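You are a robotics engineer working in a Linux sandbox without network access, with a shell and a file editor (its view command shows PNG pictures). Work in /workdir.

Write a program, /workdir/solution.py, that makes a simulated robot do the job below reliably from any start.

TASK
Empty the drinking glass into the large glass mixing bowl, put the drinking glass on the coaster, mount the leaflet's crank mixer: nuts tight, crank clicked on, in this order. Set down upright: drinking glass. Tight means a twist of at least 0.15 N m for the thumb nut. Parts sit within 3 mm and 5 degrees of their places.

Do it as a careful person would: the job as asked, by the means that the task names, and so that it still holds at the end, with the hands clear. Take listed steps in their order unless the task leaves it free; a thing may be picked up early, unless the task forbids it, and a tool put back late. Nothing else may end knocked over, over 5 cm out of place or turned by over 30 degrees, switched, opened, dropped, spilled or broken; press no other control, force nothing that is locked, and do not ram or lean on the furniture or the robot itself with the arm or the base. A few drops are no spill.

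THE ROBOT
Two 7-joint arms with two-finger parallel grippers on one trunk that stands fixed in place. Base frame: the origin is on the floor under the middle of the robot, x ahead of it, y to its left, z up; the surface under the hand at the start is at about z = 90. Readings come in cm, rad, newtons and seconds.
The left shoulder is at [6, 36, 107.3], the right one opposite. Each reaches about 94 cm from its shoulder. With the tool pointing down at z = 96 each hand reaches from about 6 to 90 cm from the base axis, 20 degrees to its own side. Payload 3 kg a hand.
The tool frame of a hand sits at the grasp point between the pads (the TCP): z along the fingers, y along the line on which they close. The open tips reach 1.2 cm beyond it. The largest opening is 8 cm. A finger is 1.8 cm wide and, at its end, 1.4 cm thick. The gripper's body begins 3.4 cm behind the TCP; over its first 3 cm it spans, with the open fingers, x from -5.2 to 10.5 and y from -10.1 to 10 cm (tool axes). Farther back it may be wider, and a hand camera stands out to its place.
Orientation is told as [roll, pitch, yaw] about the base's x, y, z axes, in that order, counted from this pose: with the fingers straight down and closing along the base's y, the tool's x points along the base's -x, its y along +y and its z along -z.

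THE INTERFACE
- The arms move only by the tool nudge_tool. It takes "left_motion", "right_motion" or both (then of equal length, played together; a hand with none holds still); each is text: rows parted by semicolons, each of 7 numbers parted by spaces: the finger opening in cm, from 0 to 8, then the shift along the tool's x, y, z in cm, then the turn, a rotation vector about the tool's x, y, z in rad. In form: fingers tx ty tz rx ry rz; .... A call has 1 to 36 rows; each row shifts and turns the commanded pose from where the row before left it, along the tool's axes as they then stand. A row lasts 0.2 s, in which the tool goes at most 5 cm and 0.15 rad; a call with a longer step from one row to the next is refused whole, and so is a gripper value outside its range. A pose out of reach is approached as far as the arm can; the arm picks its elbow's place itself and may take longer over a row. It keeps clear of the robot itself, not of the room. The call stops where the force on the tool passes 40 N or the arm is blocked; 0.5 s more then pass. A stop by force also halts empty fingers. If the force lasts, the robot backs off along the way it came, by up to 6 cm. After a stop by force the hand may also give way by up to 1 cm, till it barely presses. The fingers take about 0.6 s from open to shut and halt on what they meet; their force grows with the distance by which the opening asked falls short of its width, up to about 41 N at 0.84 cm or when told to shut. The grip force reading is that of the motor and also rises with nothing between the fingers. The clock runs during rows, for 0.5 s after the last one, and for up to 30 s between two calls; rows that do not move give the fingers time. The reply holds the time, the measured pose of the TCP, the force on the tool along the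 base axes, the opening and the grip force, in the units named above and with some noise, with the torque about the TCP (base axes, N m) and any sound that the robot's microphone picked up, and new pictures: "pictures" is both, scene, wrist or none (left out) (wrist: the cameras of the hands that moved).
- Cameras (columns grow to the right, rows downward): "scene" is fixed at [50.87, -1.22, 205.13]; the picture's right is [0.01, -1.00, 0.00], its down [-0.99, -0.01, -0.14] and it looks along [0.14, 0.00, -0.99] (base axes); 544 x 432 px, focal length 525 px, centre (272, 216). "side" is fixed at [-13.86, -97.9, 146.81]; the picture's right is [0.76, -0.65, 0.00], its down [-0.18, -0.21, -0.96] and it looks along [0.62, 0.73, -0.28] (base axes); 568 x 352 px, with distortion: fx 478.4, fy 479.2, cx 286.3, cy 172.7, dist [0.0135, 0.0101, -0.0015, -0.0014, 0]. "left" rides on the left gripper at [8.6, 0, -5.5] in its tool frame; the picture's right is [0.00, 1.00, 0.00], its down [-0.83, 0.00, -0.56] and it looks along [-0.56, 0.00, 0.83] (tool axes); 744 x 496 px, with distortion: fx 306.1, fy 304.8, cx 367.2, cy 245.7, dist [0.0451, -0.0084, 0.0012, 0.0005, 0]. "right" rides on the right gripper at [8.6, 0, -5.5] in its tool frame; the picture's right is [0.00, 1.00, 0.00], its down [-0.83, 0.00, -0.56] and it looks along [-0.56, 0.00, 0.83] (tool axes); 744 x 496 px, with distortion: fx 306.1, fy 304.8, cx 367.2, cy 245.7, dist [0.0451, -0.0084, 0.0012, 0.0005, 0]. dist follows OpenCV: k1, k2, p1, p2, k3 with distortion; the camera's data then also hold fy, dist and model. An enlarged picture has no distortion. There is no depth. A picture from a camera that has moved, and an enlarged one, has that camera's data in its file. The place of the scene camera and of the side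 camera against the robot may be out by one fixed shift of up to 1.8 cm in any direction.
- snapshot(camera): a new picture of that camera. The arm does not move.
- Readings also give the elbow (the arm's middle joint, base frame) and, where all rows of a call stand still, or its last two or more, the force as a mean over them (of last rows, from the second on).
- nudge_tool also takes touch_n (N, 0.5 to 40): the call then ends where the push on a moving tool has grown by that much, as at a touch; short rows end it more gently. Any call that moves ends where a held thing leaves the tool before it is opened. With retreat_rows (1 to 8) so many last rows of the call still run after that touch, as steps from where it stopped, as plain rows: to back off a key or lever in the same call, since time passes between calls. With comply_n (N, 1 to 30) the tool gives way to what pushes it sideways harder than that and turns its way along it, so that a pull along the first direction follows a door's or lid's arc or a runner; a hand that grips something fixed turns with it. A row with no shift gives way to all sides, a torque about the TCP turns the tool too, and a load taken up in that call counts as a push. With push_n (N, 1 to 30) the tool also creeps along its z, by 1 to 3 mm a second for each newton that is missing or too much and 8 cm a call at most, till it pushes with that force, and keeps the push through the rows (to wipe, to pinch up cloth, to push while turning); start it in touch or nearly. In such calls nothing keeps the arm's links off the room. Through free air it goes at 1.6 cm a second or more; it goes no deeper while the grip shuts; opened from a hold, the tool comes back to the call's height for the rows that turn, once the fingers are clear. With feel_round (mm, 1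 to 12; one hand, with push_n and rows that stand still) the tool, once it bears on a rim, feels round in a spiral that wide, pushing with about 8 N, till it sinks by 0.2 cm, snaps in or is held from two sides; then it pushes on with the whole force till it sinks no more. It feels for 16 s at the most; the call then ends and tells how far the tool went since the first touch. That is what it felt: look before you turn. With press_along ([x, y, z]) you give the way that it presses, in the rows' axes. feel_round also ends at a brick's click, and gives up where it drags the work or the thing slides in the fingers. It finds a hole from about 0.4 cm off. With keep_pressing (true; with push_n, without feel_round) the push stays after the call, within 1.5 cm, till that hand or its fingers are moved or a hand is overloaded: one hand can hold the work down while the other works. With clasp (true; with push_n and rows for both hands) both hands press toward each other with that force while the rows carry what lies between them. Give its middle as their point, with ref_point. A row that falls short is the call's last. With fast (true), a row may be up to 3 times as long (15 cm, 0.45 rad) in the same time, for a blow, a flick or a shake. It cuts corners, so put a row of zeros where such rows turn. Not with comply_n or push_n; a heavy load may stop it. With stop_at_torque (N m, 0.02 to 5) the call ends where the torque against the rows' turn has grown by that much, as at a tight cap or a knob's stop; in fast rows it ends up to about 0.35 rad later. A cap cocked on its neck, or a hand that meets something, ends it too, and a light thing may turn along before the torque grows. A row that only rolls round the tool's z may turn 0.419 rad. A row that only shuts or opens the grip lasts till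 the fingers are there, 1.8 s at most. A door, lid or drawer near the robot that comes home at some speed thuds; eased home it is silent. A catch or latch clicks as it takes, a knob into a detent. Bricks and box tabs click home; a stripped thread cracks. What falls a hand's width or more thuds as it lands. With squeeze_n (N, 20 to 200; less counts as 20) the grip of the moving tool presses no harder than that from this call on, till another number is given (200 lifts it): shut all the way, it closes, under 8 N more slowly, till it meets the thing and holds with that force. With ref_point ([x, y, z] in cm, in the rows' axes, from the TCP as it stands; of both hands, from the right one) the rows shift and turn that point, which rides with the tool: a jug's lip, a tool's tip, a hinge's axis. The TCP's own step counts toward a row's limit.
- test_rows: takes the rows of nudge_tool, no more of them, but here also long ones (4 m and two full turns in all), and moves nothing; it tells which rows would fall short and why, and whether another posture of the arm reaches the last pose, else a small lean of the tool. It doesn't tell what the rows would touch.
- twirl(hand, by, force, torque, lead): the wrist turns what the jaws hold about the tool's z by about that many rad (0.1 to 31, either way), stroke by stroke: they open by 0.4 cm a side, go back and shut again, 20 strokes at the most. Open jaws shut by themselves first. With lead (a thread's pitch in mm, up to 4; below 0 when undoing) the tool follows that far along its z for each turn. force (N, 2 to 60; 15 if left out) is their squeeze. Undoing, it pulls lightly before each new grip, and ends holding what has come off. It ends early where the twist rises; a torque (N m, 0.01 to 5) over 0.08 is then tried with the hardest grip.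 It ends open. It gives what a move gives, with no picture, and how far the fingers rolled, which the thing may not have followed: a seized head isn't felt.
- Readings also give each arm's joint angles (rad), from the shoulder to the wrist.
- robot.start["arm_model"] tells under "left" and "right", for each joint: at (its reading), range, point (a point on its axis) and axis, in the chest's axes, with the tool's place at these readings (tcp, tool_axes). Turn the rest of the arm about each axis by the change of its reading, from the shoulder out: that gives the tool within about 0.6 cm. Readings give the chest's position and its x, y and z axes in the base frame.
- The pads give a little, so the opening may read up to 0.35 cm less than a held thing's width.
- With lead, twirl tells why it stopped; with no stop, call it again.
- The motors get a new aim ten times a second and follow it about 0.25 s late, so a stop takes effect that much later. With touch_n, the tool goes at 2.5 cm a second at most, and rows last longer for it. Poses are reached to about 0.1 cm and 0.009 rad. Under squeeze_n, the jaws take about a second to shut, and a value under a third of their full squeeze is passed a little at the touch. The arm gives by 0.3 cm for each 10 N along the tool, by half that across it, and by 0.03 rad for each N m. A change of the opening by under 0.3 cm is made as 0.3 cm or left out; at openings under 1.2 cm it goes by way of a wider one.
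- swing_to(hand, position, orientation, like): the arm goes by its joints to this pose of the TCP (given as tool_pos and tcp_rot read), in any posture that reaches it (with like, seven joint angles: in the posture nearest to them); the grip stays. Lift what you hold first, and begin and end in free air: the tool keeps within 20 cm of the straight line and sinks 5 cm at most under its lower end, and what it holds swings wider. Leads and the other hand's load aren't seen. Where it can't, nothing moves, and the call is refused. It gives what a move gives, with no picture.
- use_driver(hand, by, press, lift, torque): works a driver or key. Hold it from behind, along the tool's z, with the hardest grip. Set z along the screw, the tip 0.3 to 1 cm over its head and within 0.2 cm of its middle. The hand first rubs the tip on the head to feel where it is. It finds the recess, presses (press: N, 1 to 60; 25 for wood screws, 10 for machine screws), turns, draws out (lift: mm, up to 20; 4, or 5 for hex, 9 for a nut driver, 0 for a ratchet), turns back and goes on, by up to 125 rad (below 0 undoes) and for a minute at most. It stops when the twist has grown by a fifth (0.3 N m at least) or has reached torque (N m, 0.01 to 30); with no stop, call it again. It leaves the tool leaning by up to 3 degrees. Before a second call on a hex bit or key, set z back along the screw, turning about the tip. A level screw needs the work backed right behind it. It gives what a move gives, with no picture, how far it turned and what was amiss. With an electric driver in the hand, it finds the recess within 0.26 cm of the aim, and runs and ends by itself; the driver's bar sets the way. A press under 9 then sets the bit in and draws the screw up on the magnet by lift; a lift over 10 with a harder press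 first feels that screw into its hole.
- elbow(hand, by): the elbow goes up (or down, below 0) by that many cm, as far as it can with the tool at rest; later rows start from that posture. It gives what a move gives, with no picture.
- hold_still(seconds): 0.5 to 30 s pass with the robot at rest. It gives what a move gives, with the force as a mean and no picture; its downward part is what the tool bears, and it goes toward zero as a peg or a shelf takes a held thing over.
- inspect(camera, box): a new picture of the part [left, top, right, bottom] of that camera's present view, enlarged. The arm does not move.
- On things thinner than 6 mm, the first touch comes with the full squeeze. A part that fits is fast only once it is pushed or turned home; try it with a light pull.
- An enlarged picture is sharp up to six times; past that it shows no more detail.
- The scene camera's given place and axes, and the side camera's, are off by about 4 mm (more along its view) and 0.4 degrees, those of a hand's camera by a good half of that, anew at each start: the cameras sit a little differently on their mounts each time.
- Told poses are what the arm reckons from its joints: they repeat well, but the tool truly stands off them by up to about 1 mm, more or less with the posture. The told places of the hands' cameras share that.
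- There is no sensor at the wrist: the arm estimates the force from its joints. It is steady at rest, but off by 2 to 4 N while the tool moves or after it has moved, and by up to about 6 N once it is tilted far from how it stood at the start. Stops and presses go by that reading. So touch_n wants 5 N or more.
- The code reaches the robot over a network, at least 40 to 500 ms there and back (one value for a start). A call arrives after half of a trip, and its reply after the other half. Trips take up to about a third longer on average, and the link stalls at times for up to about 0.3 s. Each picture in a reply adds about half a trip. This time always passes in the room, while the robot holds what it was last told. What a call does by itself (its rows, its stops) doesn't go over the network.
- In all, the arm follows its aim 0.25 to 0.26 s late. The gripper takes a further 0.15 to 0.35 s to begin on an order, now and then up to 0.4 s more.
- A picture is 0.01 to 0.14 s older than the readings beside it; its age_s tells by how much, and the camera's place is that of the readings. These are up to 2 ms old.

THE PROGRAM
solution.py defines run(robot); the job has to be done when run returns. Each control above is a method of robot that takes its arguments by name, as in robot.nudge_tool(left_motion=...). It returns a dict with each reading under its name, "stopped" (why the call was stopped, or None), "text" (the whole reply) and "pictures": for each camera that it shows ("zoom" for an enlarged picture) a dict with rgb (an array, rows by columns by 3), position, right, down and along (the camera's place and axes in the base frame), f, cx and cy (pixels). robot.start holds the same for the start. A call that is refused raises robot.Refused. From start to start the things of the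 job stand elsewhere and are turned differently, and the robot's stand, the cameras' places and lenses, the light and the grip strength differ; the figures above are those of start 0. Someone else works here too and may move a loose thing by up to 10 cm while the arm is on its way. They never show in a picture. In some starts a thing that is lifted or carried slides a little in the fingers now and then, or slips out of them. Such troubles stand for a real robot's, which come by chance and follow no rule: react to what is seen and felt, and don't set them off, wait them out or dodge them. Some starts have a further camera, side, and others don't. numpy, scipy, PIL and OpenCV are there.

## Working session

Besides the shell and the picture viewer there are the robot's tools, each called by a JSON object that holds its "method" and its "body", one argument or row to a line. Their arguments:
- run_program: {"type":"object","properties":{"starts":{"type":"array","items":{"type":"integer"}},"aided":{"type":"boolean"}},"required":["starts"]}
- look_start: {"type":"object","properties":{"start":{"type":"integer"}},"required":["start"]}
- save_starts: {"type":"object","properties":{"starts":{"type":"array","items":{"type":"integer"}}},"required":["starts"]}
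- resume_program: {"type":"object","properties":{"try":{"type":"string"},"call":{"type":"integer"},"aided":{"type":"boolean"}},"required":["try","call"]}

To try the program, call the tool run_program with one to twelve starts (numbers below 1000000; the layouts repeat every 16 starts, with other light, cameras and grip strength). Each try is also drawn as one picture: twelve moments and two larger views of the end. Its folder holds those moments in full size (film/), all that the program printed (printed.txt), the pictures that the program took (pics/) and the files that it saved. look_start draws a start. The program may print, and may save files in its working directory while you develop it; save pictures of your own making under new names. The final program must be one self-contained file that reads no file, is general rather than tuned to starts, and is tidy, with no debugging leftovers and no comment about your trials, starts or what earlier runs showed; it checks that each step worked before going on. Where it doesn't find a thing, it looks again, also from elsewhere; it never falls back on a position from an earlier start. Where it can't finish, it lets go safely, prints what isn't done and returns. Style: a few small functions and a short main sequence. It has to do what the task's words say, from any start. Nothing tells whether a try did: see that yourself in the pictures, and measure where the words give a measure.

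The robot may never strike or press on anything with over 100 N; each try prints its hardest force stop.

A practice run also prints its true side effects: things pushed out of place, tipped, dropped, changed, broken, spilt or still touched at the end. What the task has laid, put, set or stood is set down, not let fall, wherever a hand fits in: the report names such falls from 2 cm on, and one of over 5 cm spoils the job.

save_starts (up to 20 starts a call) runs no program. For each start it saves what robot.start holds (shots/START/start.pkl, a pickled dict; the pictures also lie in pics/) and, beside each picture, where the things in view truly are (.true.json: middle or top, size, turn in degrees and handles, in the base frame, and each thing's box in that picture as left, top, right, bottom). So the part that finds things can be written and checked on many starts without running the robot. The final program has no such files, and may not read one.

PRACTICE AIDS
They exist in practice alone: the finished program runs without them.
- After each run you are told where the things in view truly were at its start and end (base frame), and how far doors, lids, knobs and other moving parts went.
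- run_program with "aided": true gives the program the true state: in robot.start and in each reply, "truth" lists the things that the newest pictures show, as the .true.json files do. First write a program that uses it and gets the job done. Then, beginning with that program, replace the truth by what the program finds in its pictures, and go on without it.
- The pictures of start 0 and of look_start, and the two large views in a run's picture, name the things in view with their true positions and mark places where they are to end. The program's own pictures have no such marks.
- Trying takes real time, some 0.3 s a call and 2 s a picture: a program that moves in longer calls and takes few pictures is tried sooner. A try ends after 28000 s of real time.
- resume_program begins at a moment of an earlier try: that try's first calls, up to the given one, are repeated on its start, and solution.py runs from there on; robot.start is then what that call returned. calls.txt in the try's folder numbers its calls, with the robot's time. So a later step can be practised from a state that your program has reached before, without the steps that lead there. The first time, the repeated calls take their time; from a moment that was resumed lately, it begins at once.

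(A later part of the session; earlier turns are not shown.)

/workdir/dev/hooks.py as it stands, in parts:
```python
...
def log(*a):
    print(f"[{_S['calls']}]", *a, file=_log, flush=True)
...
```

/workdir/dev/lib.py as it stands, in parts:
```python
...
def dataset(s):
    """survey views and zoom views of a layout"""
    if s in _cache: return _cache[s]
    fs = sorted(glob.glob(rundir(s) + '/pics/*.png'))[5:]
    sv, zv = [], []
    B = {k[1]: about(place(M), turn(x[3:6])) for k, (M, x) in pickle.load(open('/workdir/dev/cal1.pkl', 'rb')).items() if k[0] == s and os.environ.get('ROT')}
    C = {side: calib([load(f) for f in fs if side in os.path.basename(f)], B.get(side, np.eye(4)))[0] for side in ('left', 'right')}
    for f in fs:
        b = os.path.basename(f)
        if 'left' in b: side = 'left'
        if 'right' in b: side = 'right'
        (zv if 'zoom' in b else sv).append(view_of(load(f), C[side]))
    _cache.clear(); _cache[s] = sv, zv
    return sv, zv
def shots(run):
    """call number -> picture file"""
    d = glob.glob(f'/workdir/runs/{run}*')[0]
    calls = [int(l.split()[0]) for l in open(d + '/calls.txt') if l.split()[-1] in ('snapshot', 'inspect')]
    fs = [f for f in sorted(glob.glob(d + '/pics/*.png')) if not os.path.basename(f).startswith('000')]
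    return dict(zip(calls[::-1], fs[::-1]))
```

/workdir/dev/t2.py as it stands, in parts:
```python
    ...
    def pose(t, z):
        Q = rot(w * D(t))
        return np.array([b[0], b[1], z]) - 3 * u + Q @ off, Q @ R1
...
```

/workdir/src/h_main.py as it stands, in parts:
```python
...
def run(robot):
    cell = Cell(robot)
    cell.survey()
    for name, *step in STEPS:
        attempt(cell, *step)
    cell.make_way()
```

{"method": "run_program", "body": {
  "starts": [0,2,5,9],
  "aided": true
}}

```text
start 0: the program ran to its end; ended at 478 s after 197 calls; force stops 0; side effects: none; picture: runs/016_start0/film.png
truly, at the start (base frame, cm): drinking glass middle [75.4, -22.1, 95.4], turned -91.0 degrees; large glass mixing bowl middle [75.0, -5.0, 95.2], turned -90.0 degrees; coaster top [82.5, -35.5, 90.5], turned -105.0 degrees; mixer bridge middle [69.0, 26.5, 93.3], turned 0.0 degrees; beater middle [74.0, 8.8, 92.0], turned 107.0 degrees; beater middle [88.8, 24.3, 92.0], turned -138.0 degrees; gearbox middle [60.6, 17.1, 93.1], turned 169.0 degrees; thumb nut middle [59.1, -25.4, 91.6], turned -87.0 degrees; thumb nut middle [61.1, -30.3, 91.6], turned 165.0 degrees; crank middle [66.2, -25.8, 92.0], turned -70.0 degrees; glass flour bowl middle [69.0, -51.5, 94.5], turned -70.0 degrees; crank board middle [62.8, -28.7, 90.8], turned -87.0 degrees
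truly, at the end (base frame, cm): drinking glass middle [82.6, -35.6, 96.0], turned 119.0 degrees; large glass mixing bowl middle [75.0, -5.0, 95.2], turned -90.0 degrees; coaster top [82.5, -35.5, 90.5], turned -105.0 degrees; mixer bridge middle [74.9, -4.9, 101.7], turned -91.0 degrees; beater middle [74.9, -2.8, 97.5], turned -31.0 degrees; beater middle [74.9, -7.1, 97.5], turned 105.0 degrees; gearbox middle [59.8, 17.9, 93.1], turned 168.0 degrees; thumb nut middle [59.1, -25.4, 91.6], turned -87.0 degrees; thumb nut middle [61.1, -30.3, 91.6], turned 165.0 degrees; crank middle [66.2, -25.8, 92.0], turned -70.0 degrees; mixer board middle [72.5, 21.0, 95.6], turned -90.0 degrees; balloon whisk middle [72.9, 37.5, 92.2], turned 4.0 degrees
truly, parts that move: kitchen scale tare button slides from 0 (shut) to 2 (open) mm: -0 at the start, -0 to -0 on the way, -0 at the end
the hand met something on its way to the beater
the hand met something on its way to the beater
the left arm fell short: out of reach
the left arm fell short: out of reach
the left arm fell short: out of reach
raise Trouble(f"the {self.side} arm fell short: {self.reply['stopped'] or 'out of reach'}")
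<run_path>.Trouble: the left arm fell short: out of reach

start 2: the program ran to its end; ended at 272 s after 124 calls; force stops 0; side effects: none; picture: runs/016_start2/film.png
truly, at the start (base frame, cm): drinking glass middle [70.6, -22.9, 95.4], turned -80.0 degrees; large glass mixing bowl middle [70.0, -5.0, 95.2], turned -90.0 degrees; coaster top [74.6, -36.8, 90.5], turned -96.0 degrees; mixer bridge middle [63.9, 26.4, 93.3], turned 0.0 degrees; beater middle [73.8, 14.7, 97.4], turned -90.0 degrees; beater middle [82.2, 21.3, 92.0], turned 79.0 degrees; gearbox middle [58.7, 13.3, 93.1], turned -169.0 degrees; thumb nut middle [53.7, -26.0, 91.6], turned -90.0 degrees; thumb nut middle [53.7, -33.0, 91.6], turned -90.0 degrees; crank middle [61.9, -34.0, 91.8], turned -170.0 degrees; glass flour bowl middle [64.0, -51.5, 94.5], turned -70.0 degrees; crank board middle [57.2, -29.5, 90.8], turned -90.0 degrees; coaster middle [74.6, -36.8, 90.3], turned -96.0 degrees
truly, at the end (base frame, cm): drinking glass middle [74.6, -36.9, 96.0], turned 115.0 degrees; large glass mixing bowl middle [70.0, -5.0, 95.2], turned -90.0 degrees; coaster top [74.7, -36.8, 90.5], turned -96.0 degrees; mixer bridge middle [70.0, -4.9, 101.7], turned 90.0 degrees; beater middle [70.0, -2.8, 97.5], turned -90.0 degrees; beater middle [52.1, 22.6, 94.9], turned 69.0 degrees; gearbox middle [58.5, 13.3, 93.1], turned -169.0 degrees; thumb nut middle [53.7, -26.0, 91.6], turned -90.0 degrees; thumb nut middle [53.7, -33.0, 91.6], turned -90.0 degrees; crank middle [61.9, -34.0, 91.8], turned -170.0 degrees; kitchen scale tare button middle [54.4, 57.5, 91.9], slid to -0.0 (shut 0.0, open 0.2); balloon whisk middle [67.8, 37.5, 92.2], turned 4.0 degrees
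truly, parts that move: kitchen scale tare button slides from 0 (shut) to 2 (open) mm: -0 at the start, -0 to -0 on the way, -0 at the end
there is no way to put the beater down
the left arm fell short: stopped in row 17 (left hand): the held thing left the tool; the commanded pose is now the measured one
there is no way to put the beater down
n.py", line 1119, in put
    raise Trouble(f'there is no way to put the {part.kind} down')
<run_path>.Trouble: there is no way to put the beater down

start 5: the program ran to its end; ended at 218 s after 88 calls; force stops 0; side effects: none; picture: runs/016_start5/film.png
truly, at the start (base frame, cm): drinking glass middle [82.2, -15.8, 95.4], turned -154.0 degrees; large glass mixing bowl middle [53.2, -0.8, 95.2], turned 0.0 degrees; coaster top [79.8, -32.4, 90.5], turned -120.0 degrees; mixer bridge middle [64.0, 31.5, 93.3], turned 0.0 degrees; beater middle [77.8, 9.0, 91.7], turned 12.0 degrees; beater middle [82.6, 23.3, 92.2], turned 107.0 degrees; gearbox middle [60.9, 21.0, 93.1], turned 0.0 degrees; thumb nut middle [53.4, -19.6, 91.6], turned -92.0 degrees; thumb nut middle [53.1, -26.6, 91.6], turned -92.0 degrees; crank middle [59.0, -20.7, 92.0], turned 88.0 degrees
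truly, at the end (base frame, cm): drinking glass middle [79.4, -32.0, 96.0], turned 8.0 degrees; large glass mixing bowl middle [53.2, -0.8, 95.2], turned 0.0 degrees; coaster top [79.8, -32.4, 90.5], turned -120.0 degrees; mixer bridge middle [64.0, 31.5, 93.3], turned 0.0 degrees; beater middle [77.8, 9.0, 91.7], turned 12.0 degrees; beater middle [82.6, 23.3, 92.2], turned 107.0 degrees; gearbox middle [60.9, 21.0, 93.1], turned 0.0 degrees; thumb nut middle [53.4, -19.6, 91.6], turned -92.0 degrees; thumb nut middle [53.1, -26.6, 91.6], turned -92.0 degrees; crank middle [59.0, -20.7, 92.0], turned 88.0 degrees; coaster middle [79.8, -32.4, 90.3], turned -120.0 degrees; glass potato bowl middle [93.5, -43.0, 94.5], turned -40.0 degrees; glass flour bowl middle [64.0, -46.5, 94.5], turned -70.0 degrees; little glass dish middle [78.8, -56.5, 92.3], turned -90.0 degrees; crank board middle [56.7, -23.3, 90.8], turned -92.0 degrees; rubber spatula middle [63.0, -64.0, 90.6], turned 3.0 degrees
truly, parts that move: kitchen scale tare button slides from 0 (shut) to 2 (open) mm: -0 at the start, -0 to -0 on the way, -0 at the end
the glass is not where it was
the glass is not to be seen
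the glass is not where it was
File "solution.py", line 973, in measure
    raise Trouble(f'the {thing.kind} is not where it was')
<run_path>.Trouble: the glass is not where it was

start 9: the program ran to its end; ended at 479 s after 243 calls; force stops 0; side effects: none; picture: runs/016_start9/film.png
truly, at the start (base frame, cm): drinking glass middle [65.9, -14.3, 95.4], turned -91.0 degrees; large glass mixing bowl middle [65.0, 5.0, 95.2], turned -90.0 degrees; coaster top [69.6, -28.5, 90.5], turned -101.0 degrees; mixer bridge middle [59.0, 36.5, 93.3], turned 0.0 degrees; beater middle [68.0, 27.8, 97.1], turned 123.0 degrees; beater middle [77.7, 29.6, 92.1], turned 110.0 degrees; gearbox middle [52.4, 23.3, 93.1], turned 180.0 degrees; thumb nut middle [48.6, -15.2, 91.6], turned -94.0 degrees; thumb nut middle [43.9, -37.1, 90.8], turned -169.0 degrees; crank middle [54.8, -19.2, 93.1], turned -94.0 degrees; mixer board middle [62.5, 31.0, 95.6], turned -90.0 degrees
truly, at the end (base frame, cm): drinking glass middle [69.7, -28.3, 96.0], turned 58.0 degrees; large glass mixing bowl middle [65.0, 5.0, 95.2], turned -90.0 degrees; coaster top [69.6, -28.5, 90.5], turned -101.0 degrees; mixer bridge middle [65.0, 5.1, 101.6], turned -89.0 degrees; beater middle [65.1, 3.0, 97.5], turned 120.0 degrees; beater middle [65.1, 7.3, 97.5], turned 106.0 degrees; gearbox middle [65.1, 5.2, 104.3], turned 91.0 degrees; thumb nut middle [48.6, -15.2, 91.6], turned -94.0 degrees; thumb nut middle [65.1, -3.1, 103.8], turned -167.0 degrees; crank middle [54.8, -19.2, 93.1], turned -94.0 degrees; crank board middle [51.8, -18.9, 90.8], turned -94.0 degrees; mixer leaflet middle [92.0, 8.0, 103.3], turned -90.0 degrees; coaster middle [69.6, -28.5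, 90.3], turned -101.0 degrees; mixer board middle [62.5, 31.0, 95.6], turned -90.0 degrees; balloon whisk middle [62.8, 47.5, 92.2], turned 4.0 degrees; glass flour bowl middle [59.0, -41.5, 94.5], turned -70.0 degrees
truly, parts that move: kitchen scale tare button slides from 0 (shut) to 2 (open) mm: -0 at the start, -0 to -0 on the way, -0 at the end
the way to the beater is blocked
the way to the beater is blocked
```

```bash
cd /workdir && cat > dev/lg.sh <<'E'
#!/bin/bash
# lg.sh run [from] [to]: compact log
f=$(ls -d /workdir/runs/$1*)/log.txt
awk -v a=${2:-0} -v b=${3:-9999} '{n=substr($1,2)+0; if ($1 !~ /^\[/ || (n>=a && n<=b)) print}' $f | sed -E 's/ +/ /g; s/\[ /[/g; s/; the commanded pose.*//; s/nudge_tool //; s/true yaw/ty/; s/ stopped in row/ row/' | cut -c1-${W:-170}
E
chmod +x dev/lg.sh; dev/lg.sh 016_start0 60 | grep -v "held bridge"
```

```text
[60] lower bridge on bowl [75.08 0.02 100.98] lean 0 yaw -90
[62] meas bowl [0.36] n1 moved 0.35 at [75.04 -4.97 94.91] yaw -0.2 tilt 0.0 ERR [0.04 0.03 -0.29] ty -90.0 tilt 0
[64] left {'touch_n': 6} [75.07, 0.06, 101.34] F [-1.8, -0.5, -0.7] op 4.77 ["stopped in row 27 (left hand): TOUCH
[65] lowered True off [-0.02 0.06 0.35] dist 0.37 q [0.4 0.9 0.16 0.85 -0.12 1.4 -1.06]
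[68] meas bridge [0.46] n1 moved 0.29 at [75.12 -5.21 101.48] yaw -90.4 tilt 0.1 ERR [0.02 -0.31 -0.22] ty -90.0 tilt 0
[68] put -> True
[68] ==== step 3 hang a beater in the bridge clock 186.9 real 311
[68] planned in 3 s
[68] approach beater left w 1.4 mounts True [85.36 28.78 93.15] lean 42 yaw 130
[72] meas beater [0.57] n1 moved 0.38 at [88.8 24.39 92. ] yaw 129.9 tilt 80.8 ERR [0. 0.09 -0. ] ty -138.0 tilt 81
[74] left {'touch_n': 6} [83.65, 30.68, 95.89] F [-1.2, 0.0, 4.1] op 2.96 ["stopped in row 8 (left hand): TOUCH
[74] TROUBLE in approach the hand met something on its way to the beater [0.57]
[74] PRINT the hand met something on its way to the beater
[74] RECOVER
[94] survey side bowl:0.71@[69. -52.] bowl:0.40@[75. -5.] leaflet:0.57@[106. -3.] mixer board:0.55@[73. 21.] crank board:0.55@[63. -29.] bridge:0.67@[75. -5.] gearbox:0.6
[94] planned in 1 s
[94] approach beater left w 1.4 mounts True [85.3 28.71 93.14] lean 26 yaw -51
[98] meas beater [0.72] n1 moved 0.68 at [88.88 24.12 91.74] yaw 129.6 tilt 77.1 ERR [0.08 -0.18 -0.26] ty -138.0 tilt 81
[100] left {'touch_n': 6} [85.24, 28.71, 94.26] F [0.0, 1.6, 3.9] op 3.02 ["stopped in row 18 (left hand): TOUCH
[100] TROUBLE in approach the hand met something on its way to the beater [0.72]
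[100] PRINT the hand met something on its way to the beater
[100] RECOVER
[120] survey side bowl:0.71@[69. -52.] bowl:0.40@[75. -5.] leaflet:0.57@[106. -3.] mixer board:0.55@[73. 21.] crank board:0.55@[63. -29.] bridge:0.67@[75. -5.] gearbox:0.
[120] planned in 1 s
[120] approach beater left w 1.4 mounts True [85.59 28.26 93.24] lean 5 yaw -51
[125] meas beater [0.6] n1 moved 0.33 at [88.9 24.13 91.84] yaw 129.8 tilt 79.4 ERR [0.1 -0.17 -0.16] ty -138.0 tilt 81
[128] meas beater [0.63] n2 moved 0.17 at [88.83 24.19 91.93] yaw 129.8 tilt 78.9 ERR [-0.07 0.09 -0.07] ty -139.0 tilt 81
[129] at [85.56 28.39 93.26] lean 7 yaw -51 q [0.27 0.99 -0.37 0.95 0.44 1.18 -0.97]
[131] held beater [0.66, 0.68, 0.75] slid 0.38 w 1.25 at [88.72 24.21 91.86] yaw 129.6 tilt 77.3 ERR [-0.18 0.01 -0.14] ty -139.0 tilt 81
[133] held beater [0.57, 0.72, 0.73] slid 0.08 w 1.25 at [85.68 24.46 108.24] yaw 129.9 tilt 77.2 ERR [-0.22 0.06 -0.16] ty -139.0 tilt 81
[134] lower beater on bridge [74.97 -7.38 102.78] lean 70 yaw -176
[136] held beater [0.68, 0.69, 0.71] slid 0.02 w 1.25 at [75.12 -7.41 107.97] yaw -0.6 tilt 0.2 ERR [0.22 0.09 0.27] ty 105.0 tilt 3
[136] meas bridge [0.68] n1 moved 0.39 at [75.05 -4.85 101.51] yaw -90.2 tilt 0.0 ERR [-0.05 0.05 -0.19] ty -90.0 tilt 0
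[138] held beater [0.7, 0.7, 0.72] slid 0.01 w 1.25 at [74.97 -6.95 108. ] yaw -0.2 tilt 0.3 ERR [0.17 0.15 0.2 ] ty 106.0 tilt 4
[138] meas bridge [0.7] n2 moved 0.08 at [75.04 -4.88 101.56] yaw -90.2 tilt 0.0 ERR [-0.06 0.02 -0.14] ty -90.0 tilt 0
[142] held beater [0.6, 0.61, 0.64] slid 0.01 w 1.25 at [75.04 -7.01 99.67] yaw -0.1 tilt 0.2 ERR [0.14 0.09 0.27] ty 106.0 tilt 3
[142] meas bridge [0.71] n1 moved 0.31 at [74.81 -4.9 101.64] yaw -90.5 tilt 0.1 ERR [-0.09 0.1 -0.06] ty -91.0 tilt 0
[144] left {'touch_n': 6} [74.68, -7.06, 103.25] F [-0.9, -1.4, 2.2] op 1.25 ["stopped in row 20 (left hand): TOUCH
[145] held beater [0.59, 0.59, 0.65] slid 0.00 w 1.25 at [74.85 -7.03 97.85] yaw -0.5 tilt 0.5 ERR [0.15 0.07 0.25] ty 105.0 tilt 3
[145] lowered True off [0.02 0.02 0.31] dist 0.33 q [1.23 0.82 -0.89 1.52 -1.39 0.2 -0.97]
[148] meas beater [0.61] n1 moved 0.09 at [74.75 -7.01 97.56] yaw -0.5 tilt 0.3 ERR [-0.15 0.09 0.06] ty 105.0 tilt 0
[148] put -> True
[148] ==== step 4 hang a beater in the bridge clock 360.5 real 489
[148] planned in 4 s
[148] approach beater left w 3.7 mounts False [70.14 10.32 93.25] lean 35 yaw 141
[152] meas beater [0.59] n1 moved 0.38 at [73.93 8.84 92. ] yaw 159.0 tilt 80.9 ERR [-0.07 0.14 0. ] ty 104.0 tilt 80
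[155] meas beater [0.61] n2 moved 0.05 at [73.9 8.84 92.03] yaw 159.0 tilt 80.9 ERR [-0.1 0.14 0.03] ty 104.0 tilt 80
[156] at [69.99 10.42 93.23] lean 34 yaw 142 q [1.13 0.63 -0.83 1.92 1.41 0.58 1.82]
[158] held beater [0.37, 0.44, 0.55] slid 0.40 w 3.38 at [74.02 8.95 91.93] yaw 159.1 tilt 80.8 ERR [-0.18 0.05 -0.07] ty 105.0 tilt 81
[160] held beater [0.64, 0.64, 0.66] slid 0.01 w 3.38 at [69.83 13.21 108.11] yaw 158.9 tilt 80.7 ERR [-0.07 0.11 -0.09] ty 105.0 tilt 81
[161] lower beater on table [40.98 -16.18 92.75] lean 38 yaw 100
[163] held beater [0.63, 0.64, 0.65] slid 0.01 w 3.38 at [43.06 -20.12 93.74] yaw 116.8 tilt 84.6 ERR [-0.04 0.18 -0.16] ty 52.0 tilt 85
[166] held beater [0.55, 0.58, 0.62] slid 0.13 w 3.38 at [42.9 -20.04 91.59] yaw 122.1 tilt 84.9 ERR [-0.1 0.06 -0.01] ty 48.0 tilt 86
[166] lowered True off [-0.14 0.02 -0.15] dist 0.21 q [1.96 0.58 -1.04 2.13 1.67 0.68 1.46]
[169] meas beater [0.53] n1 moved 0.19 at [42.92 -19.98 91.75] yaw 120.0 tilt 85.7 ERR [-0.08 0.22 0.15] ty 44.0 tilt 86
[169] put -> False
[169] planned in 0 s
[169] approach beater left w 1.4 mounts True [40.08 -15.11 92.41] lean 31 yaw -60
[172] meas beater [0.73] n1 moved 0.58 at [42.87 -20.43 91.53] yaw 120.0 tilt 85.7 ERR [-0.13 -0.23 -0.07] ty 44.0 tilt 86
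[175] meas beater [0.7] n2 moved 0.37 at [42.81 -20.56 91.44] yaw 119.5 tilt 84.5 ERR [-0.19 -0.16 -0.16] ty 42.0 tilt 86
[176] at [40.27 -15.53 92.23] lean 30 yaw -63 q [2.07 0.63 -1.07 2.15 1.46 0.48 -1.14]
[178] held beater [0.66, 0.72, 0.77] slid 0.39 w 1.25 at [42.87 -20.6 91.63] yaw 120.6 tilt 86.3 ERR [-0.13 -0.1 0.03] ty 40.0 tilt 87
[180] held beater [0.76, 0.76, 0.76] slid 0.00 w 1.25 at [42.84 -20.56 107.8 ] yaw 119.1 tilt 86.2 ERR [-0.06 -0.06 -0. ] ty 40.0 tilt 87
[181] lower beater on bridge [74.6 -2.73 103.26] lean 57 yaw 164
[183] held beater [0.61, 0.61, 0.65] slid 0.01 w 1.25 at [74.83 -2.77 108.14] yaw -15.6 tilt 0.3 ERR [-0.07 0.03 0.04] ty -31.0 tilt 1
[183] meas bridge [0.6] n1 moved 0.10 at [74.87 -4.85 101.68] yaw -90.6 tilt 0.1 ERR [-0.03 0.05 -0.02] ty -91.0 tilt 0
[187] held beater [0.63, 0.64, 0.67] slid 0.01 w 1.25 at [74.97 -2.71 99.78] yaw -15.6 tilt 0.4 ERR [-0.03 -0.01 0.08] ty -31.0 tilt 0
[187] meas bridge [0.71] n1 moved 0.06 at [74.82 -4.84 101.68] yaw -90.6 tilt 0.1 ERR [-0.08 0.06 -0.02] ty -91.0 tilt 0
[190] held beater [0.65, 0.67, 0.7] slid 0.01 w 1.25 at [74.87 -2.72 97.58] yaw -15.5 tilt 0.5 ERR [-0.03 -0.02 0.08] ty -31.0 tilt 0
[190] lowered True off [-0. -0.01 0. ] dist 0.08 q [1.08 0.68 -0.68 1.79 -0.13 -0.17 -2.54]
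[193] meas beater [0.76] n1 moved 0.14 at [74.74 -2.7 97.63] yaw -15.6 tilt 0.2 ERR [-0.16 0.1 0.13] ty -31.0 tilt 0
[193] put -> True
[193] ==== step 5 put the gearbox on clock 468.0 real 751
[193] planned in 0 s
[193] approach gearbox right w 4 mounts True [60.52 17.05 92.9 ] lean 0 yaw -11
[194] left {} [54.35, 19.1, 123.3] F [1.5, 0.4, 2.5] op 2.36 ['left hand out of reach, approached as far as the arm can: row 17 (row 17: joint 2, 7 at its end (1 i']
[194] TROUBLE in go the left arm fell short: out of reach [0.76]
[194] PRINT the left arm fell short: out of reach
[194] RECOVER
[196] left {} [54.25, 19.15, 123.36] F [1.0, 0.7, 1.8] op 8.0 ['left hand out of reach, approached as far as the arm can: row 2 (row 2: joint 2, 7 at its end (1 is ']
[196] TROUBLE in go the left arm fell short: out of reach [0.76]
[196] PRINT the left arm fell short: out of reach
[196] RECOVER
[197] left {} [54.23, 19.14, 123.47] F [0.6, 0.9, 1.0] op 8.0 ['left hand out of reach, approached as far as the arm can: row 2 (row 2: joint 2, 7 at its end (1 is ']
[197] TROUBLE in go the left arm fell short: out of reach [0.76]
[197] PRINT the left arm fell short: out of reach
[197] Traceback (most recent call last):
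 File "solution.py", line 1367, in run
 else: _run(robot)
 ~~~~^^^^^^^
 File "solution.py", line 1249, in run
 attempt(cell, *step)
 ~~~~~~~^^^^^^^^^^^^^
 File "solution.py", line 1358, in attempt
 return _attempt(cell, step, *details)
 File "solution.py", line 1237, in attempt
 cell.recover()
 ~~~~~~~~~~~~^^
 File "solution.py", line 1305, in g
 try: r = f(s, *a, **k)
 ~^^^^^^^^^^^^
 File "solution.py", line 1155, in recover
 self.survey()
 ~~~~~~~~~~~^^
 File "solution.py", line 1305, in g
 try: r = f(s, *a, **k)
 ~^^^^^^^^^^^^
 File "solution.py", line 935, in survey
 self.travel(arm, tool_pose((x - back, y * arm.sign, z), yaw * arm.sign, 0 if arm.held else pitch))
 ~~~~~~~~~~~^^^^^^^^^^^^^^^^^^^^^^^^^^^^^^^^^^^^^^^^^^^^^^^^^^^^^^^^^^^^^^^^^^^^^^^^^^^^^^^^^^^^^^^
 File "solution.py", line 918, in travel
 arm.go(*(route[0] if route else [shift(z=max(0, 122 - arm.pose[2, 3])) @ arm.pose, goal]))
 ~~~~~~^^^^^^^^^^^^^^^^^^^^^^^^^^^^^^^^^^^^^^^^^^^^^^^^^^^^^^^^^^^^^^^^^^^^^^^^^^^^^^^^^^^^
 File "solution.py", line 1305, in g
 try: r = f(s, *a, **k)
 ~^^^^^^^^^^^^
 File "solution.py", line 623, in go
 raise Trouble(f"the {self.side} arm fell short: {self.reply['stopped'] or 'out of reach'}")
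<run_path>.Trouble: the left arm fell short: out of reach

[197] PRINT raise Trouble(f"the {self.side} arm fell short: {self.reply['stopped'] or 'out of reach'}")
<run_path>.Trouble: the left arm fell short: out of reach

[197] end clock 478.2 real 767
```

```bash
cd /workdir && dev/lg.sh 016_start2 92; echo; dev/lg.sh 016_start5 | head -40; echo; dev/lg.sh 016_start9 | grep -E "====|TROUBLE|approach|planned|end|bowl"
```

```text
[92] held beater [0.54, 0.55, 0.58] slid 0.01 w 1.29 at [70. -2.74 97.59] yaw 0.3 tilt 0.1 ERR [0. 0.06 0.09] ty -90.0 tilt 0
[92] lowered True off [-0.03 0.05 0. ] dist 0.07 q [0.63 0.71 -0.13 1.13 0.09 1.31 0.52]
[95] meas beater [0.64] n1 moved 0.08 at [70.08 -2.76 97.55] yaw 0.5 tilt 0.2 ERR [0.08 0.04 0.05] ty -90.0 tilt 0
[95] put -> True
[95] ==== step 4 hang a beater in the bridge clock 217.5 real 386
[95] planned in 2 s
[95] approach beater left w 2.8 mounts False [77.92 22.46 92.87] lean 28 yaw -57
[98] meas beater [0.58] n1 moved 0.25 at [82.18 21.28 92.1 ] yaw 168.3 tilt 92.3 ERR [-0.02 -0.02 0.1 ] ty 79.0 tilt 92
[101] meas beater [0.62] n2 moved 0.17 at [82.27 21.19 92.04] yaw 168.3 tilt 92.0 ERR [0.07 -0.11 0.04] ty 79.0 tilt 92
[102] at [77.97 22.36 92.89] lean 27 yaw -55 q [0.09 0.6 0.06 1.67 0.55 0.64 -1.24]
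[104] held beater [0.16, 0.19, 0.22, 0.16, 0.19, 0.24, 0.3, 0.2, 0.2, 0.23, 0.29, 0.2, 0.21, 0.38, 0.43, 0.15, 0.18, 0.35, 0.27, 0.14, 0.27, 0.24, 0.36, 0.15, 0.24, 0.34,
[106] held beater [0.17, 0.2, 0.25, 0.28, 0.22, 0.23, 0.24, 0.28, 0.21, 0.25, 0.29, 0.16, 0.14, 0.23, 0.23, 0.29, 0.28, 0.41, 0.29, 0.27, 0.31, 0.43, 0.21, 0.17, 0.15, 0.
[106] TROUBLE in put there is no way to put the beater down [0.17, 0.2, 0.25, 0.28, 0.22, 0.23, 0.24, 0.28, 0.21, 0.25, 0.29, 0.16, 0.14, 0.23, 0.23, 0.29, 0.28, 0.41, 0.
[106] PRINT there is no way to put the beater down
[106] RECOVER
[107] left {} [44.01, 34.11, 128.01] F [0.4, 0.8, -1.0] op 0.44 ['heard: thud', 'stopped in row 17 (left hand): the held thing left the tool
[107] TROUBLE in go the left arm fell short: row 17 (left hand): the held thing left the tool
[107] PRINT the left arm fell short: row 17 (left hand): the held thing left the tool
[107] RECOVER
[124] survey side bowl:0.78@[64. -52.] bowl:0.45@[70. -5.] side bowl:0.40@[93. -48.] leaflet:0.54@[97. -2.] mixer board:0.57@[67. 21.] crank board:0.53@[57. -30.] bridge:
[124] TROUBLE in put there is no way to put the beater down [0.17, 0.2, 0.25, 0.28, 0.22, 0.23, 0.24, 0.28, 0.21, 0.25, 0.29, 0.16, 0.14, 0.23, 0.23, 0.29, 0.28, 0.41, 0.
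[124] PRINT there is no way to put the beater down
[124] Traceback (most recent call last):
 File "solution.py", line 1367, in run
 else: _run(robot)
 ~~~~^^^^^^^
 File "solution.py", line 1249, in run
 attempt(cell, *step)
 ~~~~~~~^^^^^^^^^^^^^
 File "solution.py", line 1358, in attempt
 return _attempt(cell, step, *details)
 File "solution.py", line 1238, in attempt
 return step(cell, *details)
 File "solution.py", line 1178, in mount
 if cell.put(cell.holder() or cell.take(*cell.plan(loose))):
 ~~~~~~~~^^^^^^^^^^^^^^^^^^^^^^^^^^^^^^^^^^^^^^^^^^^^^^^
 File "solution.py", line 1305, in g
 try: r = f(s, *a, **k)
 ~^^^^^^^^^^^^
 File "solution.py", line 1119, in put
 raise Trouble(f'there is no way to put the {part.kind} down')
<run_path>.Trouble: there is no way to put the beater down

[124] PRINT n.py", line 1119, in put
 raise Trouble(f'there is no way to put the {part.kind} down')
<run_path>.Trouble: there is no way to put the beater down

[124] end clock 271.1 real 503

[18] survey side bowl:0.75@[64. -46.] side bowl:0.46@[93. -43.] bowl:0.46@[53. -0.] leaflet:0.60@[101. 2.] mixer board:0.54@[68. 26.] crank board:0.47@[57. -23.] bridge:0
[18] ==== step 0 empty the glass into the bowl clock 24.4 real 102
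[18] planned in 0 s
[18] approach glass right w 7.8 mounts True [81.84 -15.49 98.1 ] lean 0 yaw 0
[21] meas glass [0.35] n1 moved 0.44 at [82.26 -15.63 95.41] yaw 0.0 tilt 0.0 ERR [0.06 0.17 0.01] ty -154.0 tilt 0
[24] meas glass [0.3] n2 moved 0.12 at [82.28 -15.75 95.41] yaw 0.0 tilt 0.0 ERR [-0.32 -0.05 0.01] ty -147.0 tilt 0
[25] at [82.29 -15.77 98.1 ] lean 0 yaw -0 q [0.23 0.99 0.06 0.76 -0.05 1.4 0.28]
[27] held glass [0.04, 0.41, 0.53] slid 0.54 w 7.62 at [82.16 -15.78 95.56] yaw -0.0 tilt 3.2 ERR [-0.44 -0.08 0.16] ty -147.0 tilt 0
[29] held glass [0.52, 0.52, 0.53] slid 0.00 w 7.62 at [77.78 -16.9 108.75] yaw -0.1 tilt 3.2 ERR [-0.42 -0.1 0.15] ty -147.0 tilt 0
[31] held glass [0.39, 0.39, 0.45] slid 0.00 w 7.62 at [51.95 -5.64 107.98] yaw 156.4 tilt 0.2 ERR [0.55 -0.14 0.18] ty 9.0 tilt 3
[31] meas bowl [0.25] n1 moved 0.70 at [52.9 -0.49 95.15] yaw 0.0 tilt 0.0 ERR [-0.3 0.31 -0.05] ty 0.0 tilt 0
[35] ==== step 1 put the glass on the coaster clock 103.0 real 232
[36] lower glass on coaster [79.65 -32.23 98.53] lean 3 yaw 150
[38] held glass [0.23, 0.44, 0.53] slid 0.21 w 7.62 at [79.76 -32.36 98.06] yaw 149.8 tilt 1.3 ERR [0.56 -0.36 0.16] ty 3.0 tilt 4
[38] meas coaster [0.55] n1 moved 0.53 at [80.05 -32.57 90.32] yaw -0.3 tilt 0.0 ERR [0.25 -0.17 0.02] ty -120.0 tilt 0
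[40] held glass [0.34, 0.47, 0.53] slid 0.15 w 7.62 at [80.04 -32.52 98.08] yaw 149.9 tilt 0.7 ERR [0.54 -0.32 0.18] ty 3.0 tilt 4
[40] meas coaster [0.56] n2 moved 0.05 at [80.06 -32.62 90.34] yaw -0.3 tilt 0.0 ERR [0.26 -0.22 0.04] ty -120.0 tilt 0
[42] right {'touch_n': 6} [79.93, -32.48, 98.8] F [-0.5, 0.9, -0.8] op 7.62 ["stopped in row 20 (right hand): TOUCH
[43] held glass [0.52, 0.53, 0.57] slid 0.01 w 7.62 at [79.98 -32.52 96.34] yaw 149.3 tilt 0.2 ERR [0.48 -0.32 0.14] ty 2.0 tilt 4
[43] lowered True off [-0.09 0.11 0.3 ] dist 0.34 q [-0.09 0.74 0.2 1.19 -0.13 1.27 -2.51]
[46] TROUBLE in measure the glass is not where it was [0.1]
[46] PRINT the glass is not where it was
[46] RECOVER
[64] survey side bowl:0.75@[64. -46.] side bowl:0.46@[93. -43.] bowl:0.46@[53. -0.] leaflet:0.60@[101. 2.] mixer board:0.54@[68. 26.] bridge:0.68@[64. 32.] gearbox:0.59@[
[64] PRINT the glass is not to be seen
[64] RECOVER
[82] survey side bowl:0.75@[64. -46.] side bowl:0.46@[93. -43.] bowl:0.46@[53. -0.] leaflet:0.60@[101. 2.] mixer board:0.54@[68. 26.] bridge:0.68@[64. 32.] gearbox:0.59@[
[82] planned in 0 s
[82] approach glass right w 7.8 mounts True [79.16 -31.96 98.1 ] lean 0 yaw -0
[85] meas glass [0.23] n1 moved 0.65 at [79.81 -31.96 95.41] yaw -0.0 tilt 0.0 ERR [0.61 0.14 -0.59] ty 3.0 tilt 0
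[88] TROUBLE in measure the glass is not where it was [0.18]
[88] PRINT the glass is not where it was
[88] Traceback (most recent call last):
 File "solution.py", line 1367, in run
 else: _run(robot)
 ~~~~^^^^^^^
 File "solution.py", line 1249, in run
 attempt(cell, *step)
 ~~~~~~~^^^^^^^^^^^^^
 File "solution.py", line 1358, in attempt

[18] survey side bowl:0.73@[59. -42.] bowl:0.48@[65. 5.] side bowl:0.44@[89. -38.] leaflet:0.55@[92. 8.] mixer board:0.53@[63. 31.] crank board:0.61@[52. -19.] bridge:0.7
[18] ==== step 0 empty the glass into the bowl clock 26.4 real 97
[18] planned in 0 s
[18] approach glass right w 7.8 mounts True [65.89 -14.32 98.1 ] lean 0 yaw 0
[31] meas bowl [0.27] n1 moved 0.42 at [65.06 5. 95.15] yaw 0.2 tilt 0.0 ERR [0.06 0. -0.05] ty -90.0 tilt 0
[35] ==== step 1 put the glass on the coaster clock 105.6 real 217
[44] ==== step 2 set the bridge on the bowl clock 120.2 real 254
[48] meas bowl [0.41] n1 moved 0.14 at [65.17 5.08 95.1 ] yaw 0.2 tilt 0.0 ERR [0.17 0.08 -0.1 ] ty -90.0 tilt 0
[48] planned in 0 s
[48] approach bridge left w 4.8 mounts True [58.98 36.4 92.9 ] lean 0 yaw 0
[60] lower bridge on bowl [65.16 5.13 101.2 ] lean 0 yaw -90
[62] meas bowl [0.28] n1 moved 0.37 at [65.17 5.08 95.1 ] yaw 0.2 tilt 0.0 ERR [0.17 0.08 -0.1 ] ty -90.0 tilt 0
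[68] ==== step 3 hang a beater in the bridge clock 167.7 real 298
[68] planned in 0 s
[68] approach beater left w 1.4 mounts True [67.95 29.12 102.64] lean 13 yaw -90
[94] ==== step 4 hang a beater in the bridge clock 210.4 real 380
[94] planned in 1 s
[94] approach beater left w 3.7 mounts False [81.32 30.9 92.33] lean 10 yaw 10
[97] TROUBLE in approach the way to the beater is blocked [0.62]
[115] survey side bowl:0.73@[59. -42.] bowl:0.48@[65. 5.] side bowl:0.44@[89. -38.] leaflet:0.55@[92. 8.] mixer board:0.53@[63. 31.] crank board:0.61@[52. -19.] bridge:0.
[115] planned in 1 s
[115] approach beater left w 3.7 mounts False [81.31 31.05 92.14] lean 11 yaw -1
[119] TROUBLE in approach the way to the beater is blocked [0.61]
[137] survey side bowl:0.73@[59. -42.] bowl:0.48@[65. 5.] side bowl:0.44@[89. -38.] leaflet:0.55@[92. 8.] mixer board:0.53@[63. 31.] crank board:0.61@[52. -19.] bridge:0.
[137] planned in 1 s
[137] approach beater left w 3.7 mounts False [81.41 31.16 92.48] lean 10 yaw 10
[158] planned in 0 s
[158] approach beater right w 1.4 mounts True [39.82 -17.91 92.41] lean 19 yaw -150
[183] ==== step 5 put the gearbox on clock 379.2 real 762
[183] planned in 0 s
[183] approach gearbox left w 4 mounts True [52.45 23.21 92.9 ] lean 0 yaw -0
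[208] ==== step 6 put a nut on clock 426.8 real 849
[208] planned in 0 s
[208] approach nut right w 2.65 mounts True [43.94 -37.19 91.69] lean 10 yaw 0
[243] end clock 478.2 real 954
```

```bash
cd /workdir && cat > dev/mont.py <<'E'
import sys
sys.path.insert(0, '/workdir/dev')
from lib import *
# mont.py cols scale run/n[mhfr][:c] ... : overlays (or raw pictures) of these calls
cols, k = int(sys.argv[1]), float(sys.argv[2]); ims = []
for a in sys.argv[3:]:
    if '/' in a: run, a = a.split('/'); d = glob.glob(f'/workdir/runs/{run}')[0]
    a, *crop = a.split(':')
    if a[-1] == 'r': fs = [shots(run)[int(a[:-1])]]
    else: fs = sorted(glob.glob(f'{d}/ov_{int(a.rstrip("mhf")):03d}_{a[-1] if a[-1] in "mhf" else ""}*.jpg'))
    im = cv2.imread(fs[0])
    if crop: im = cv2.resize(im[200:448, 186:558], None, fx=2, fy=2, interpolation=cv2.INTER_CUBIC)
    cv2.putText(im, run[-2:] + '/' + a, (8, 480), 0, .8, (0, 255, 255), 2)
    ims.append(cv2.resize(im, (int(744 * k), int(496 * k)), interpolation=cv2.INTER_AREA))
while len(ims) % cols: ims.append(ims[0] * 0)
cv2.imwrite('/workdir/pics/m.png', np.vstack([np.hstack(ims[i:i + cols]) for i in range(0, len(ims), cols)]))
E
python dev/mont.py 3 0.68 016_start0/72m 98m 128m 016_start2/101m 104h 106h 016_start5/21m 24m 27h 40m 46f 88f
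```

```text
(no output)
```

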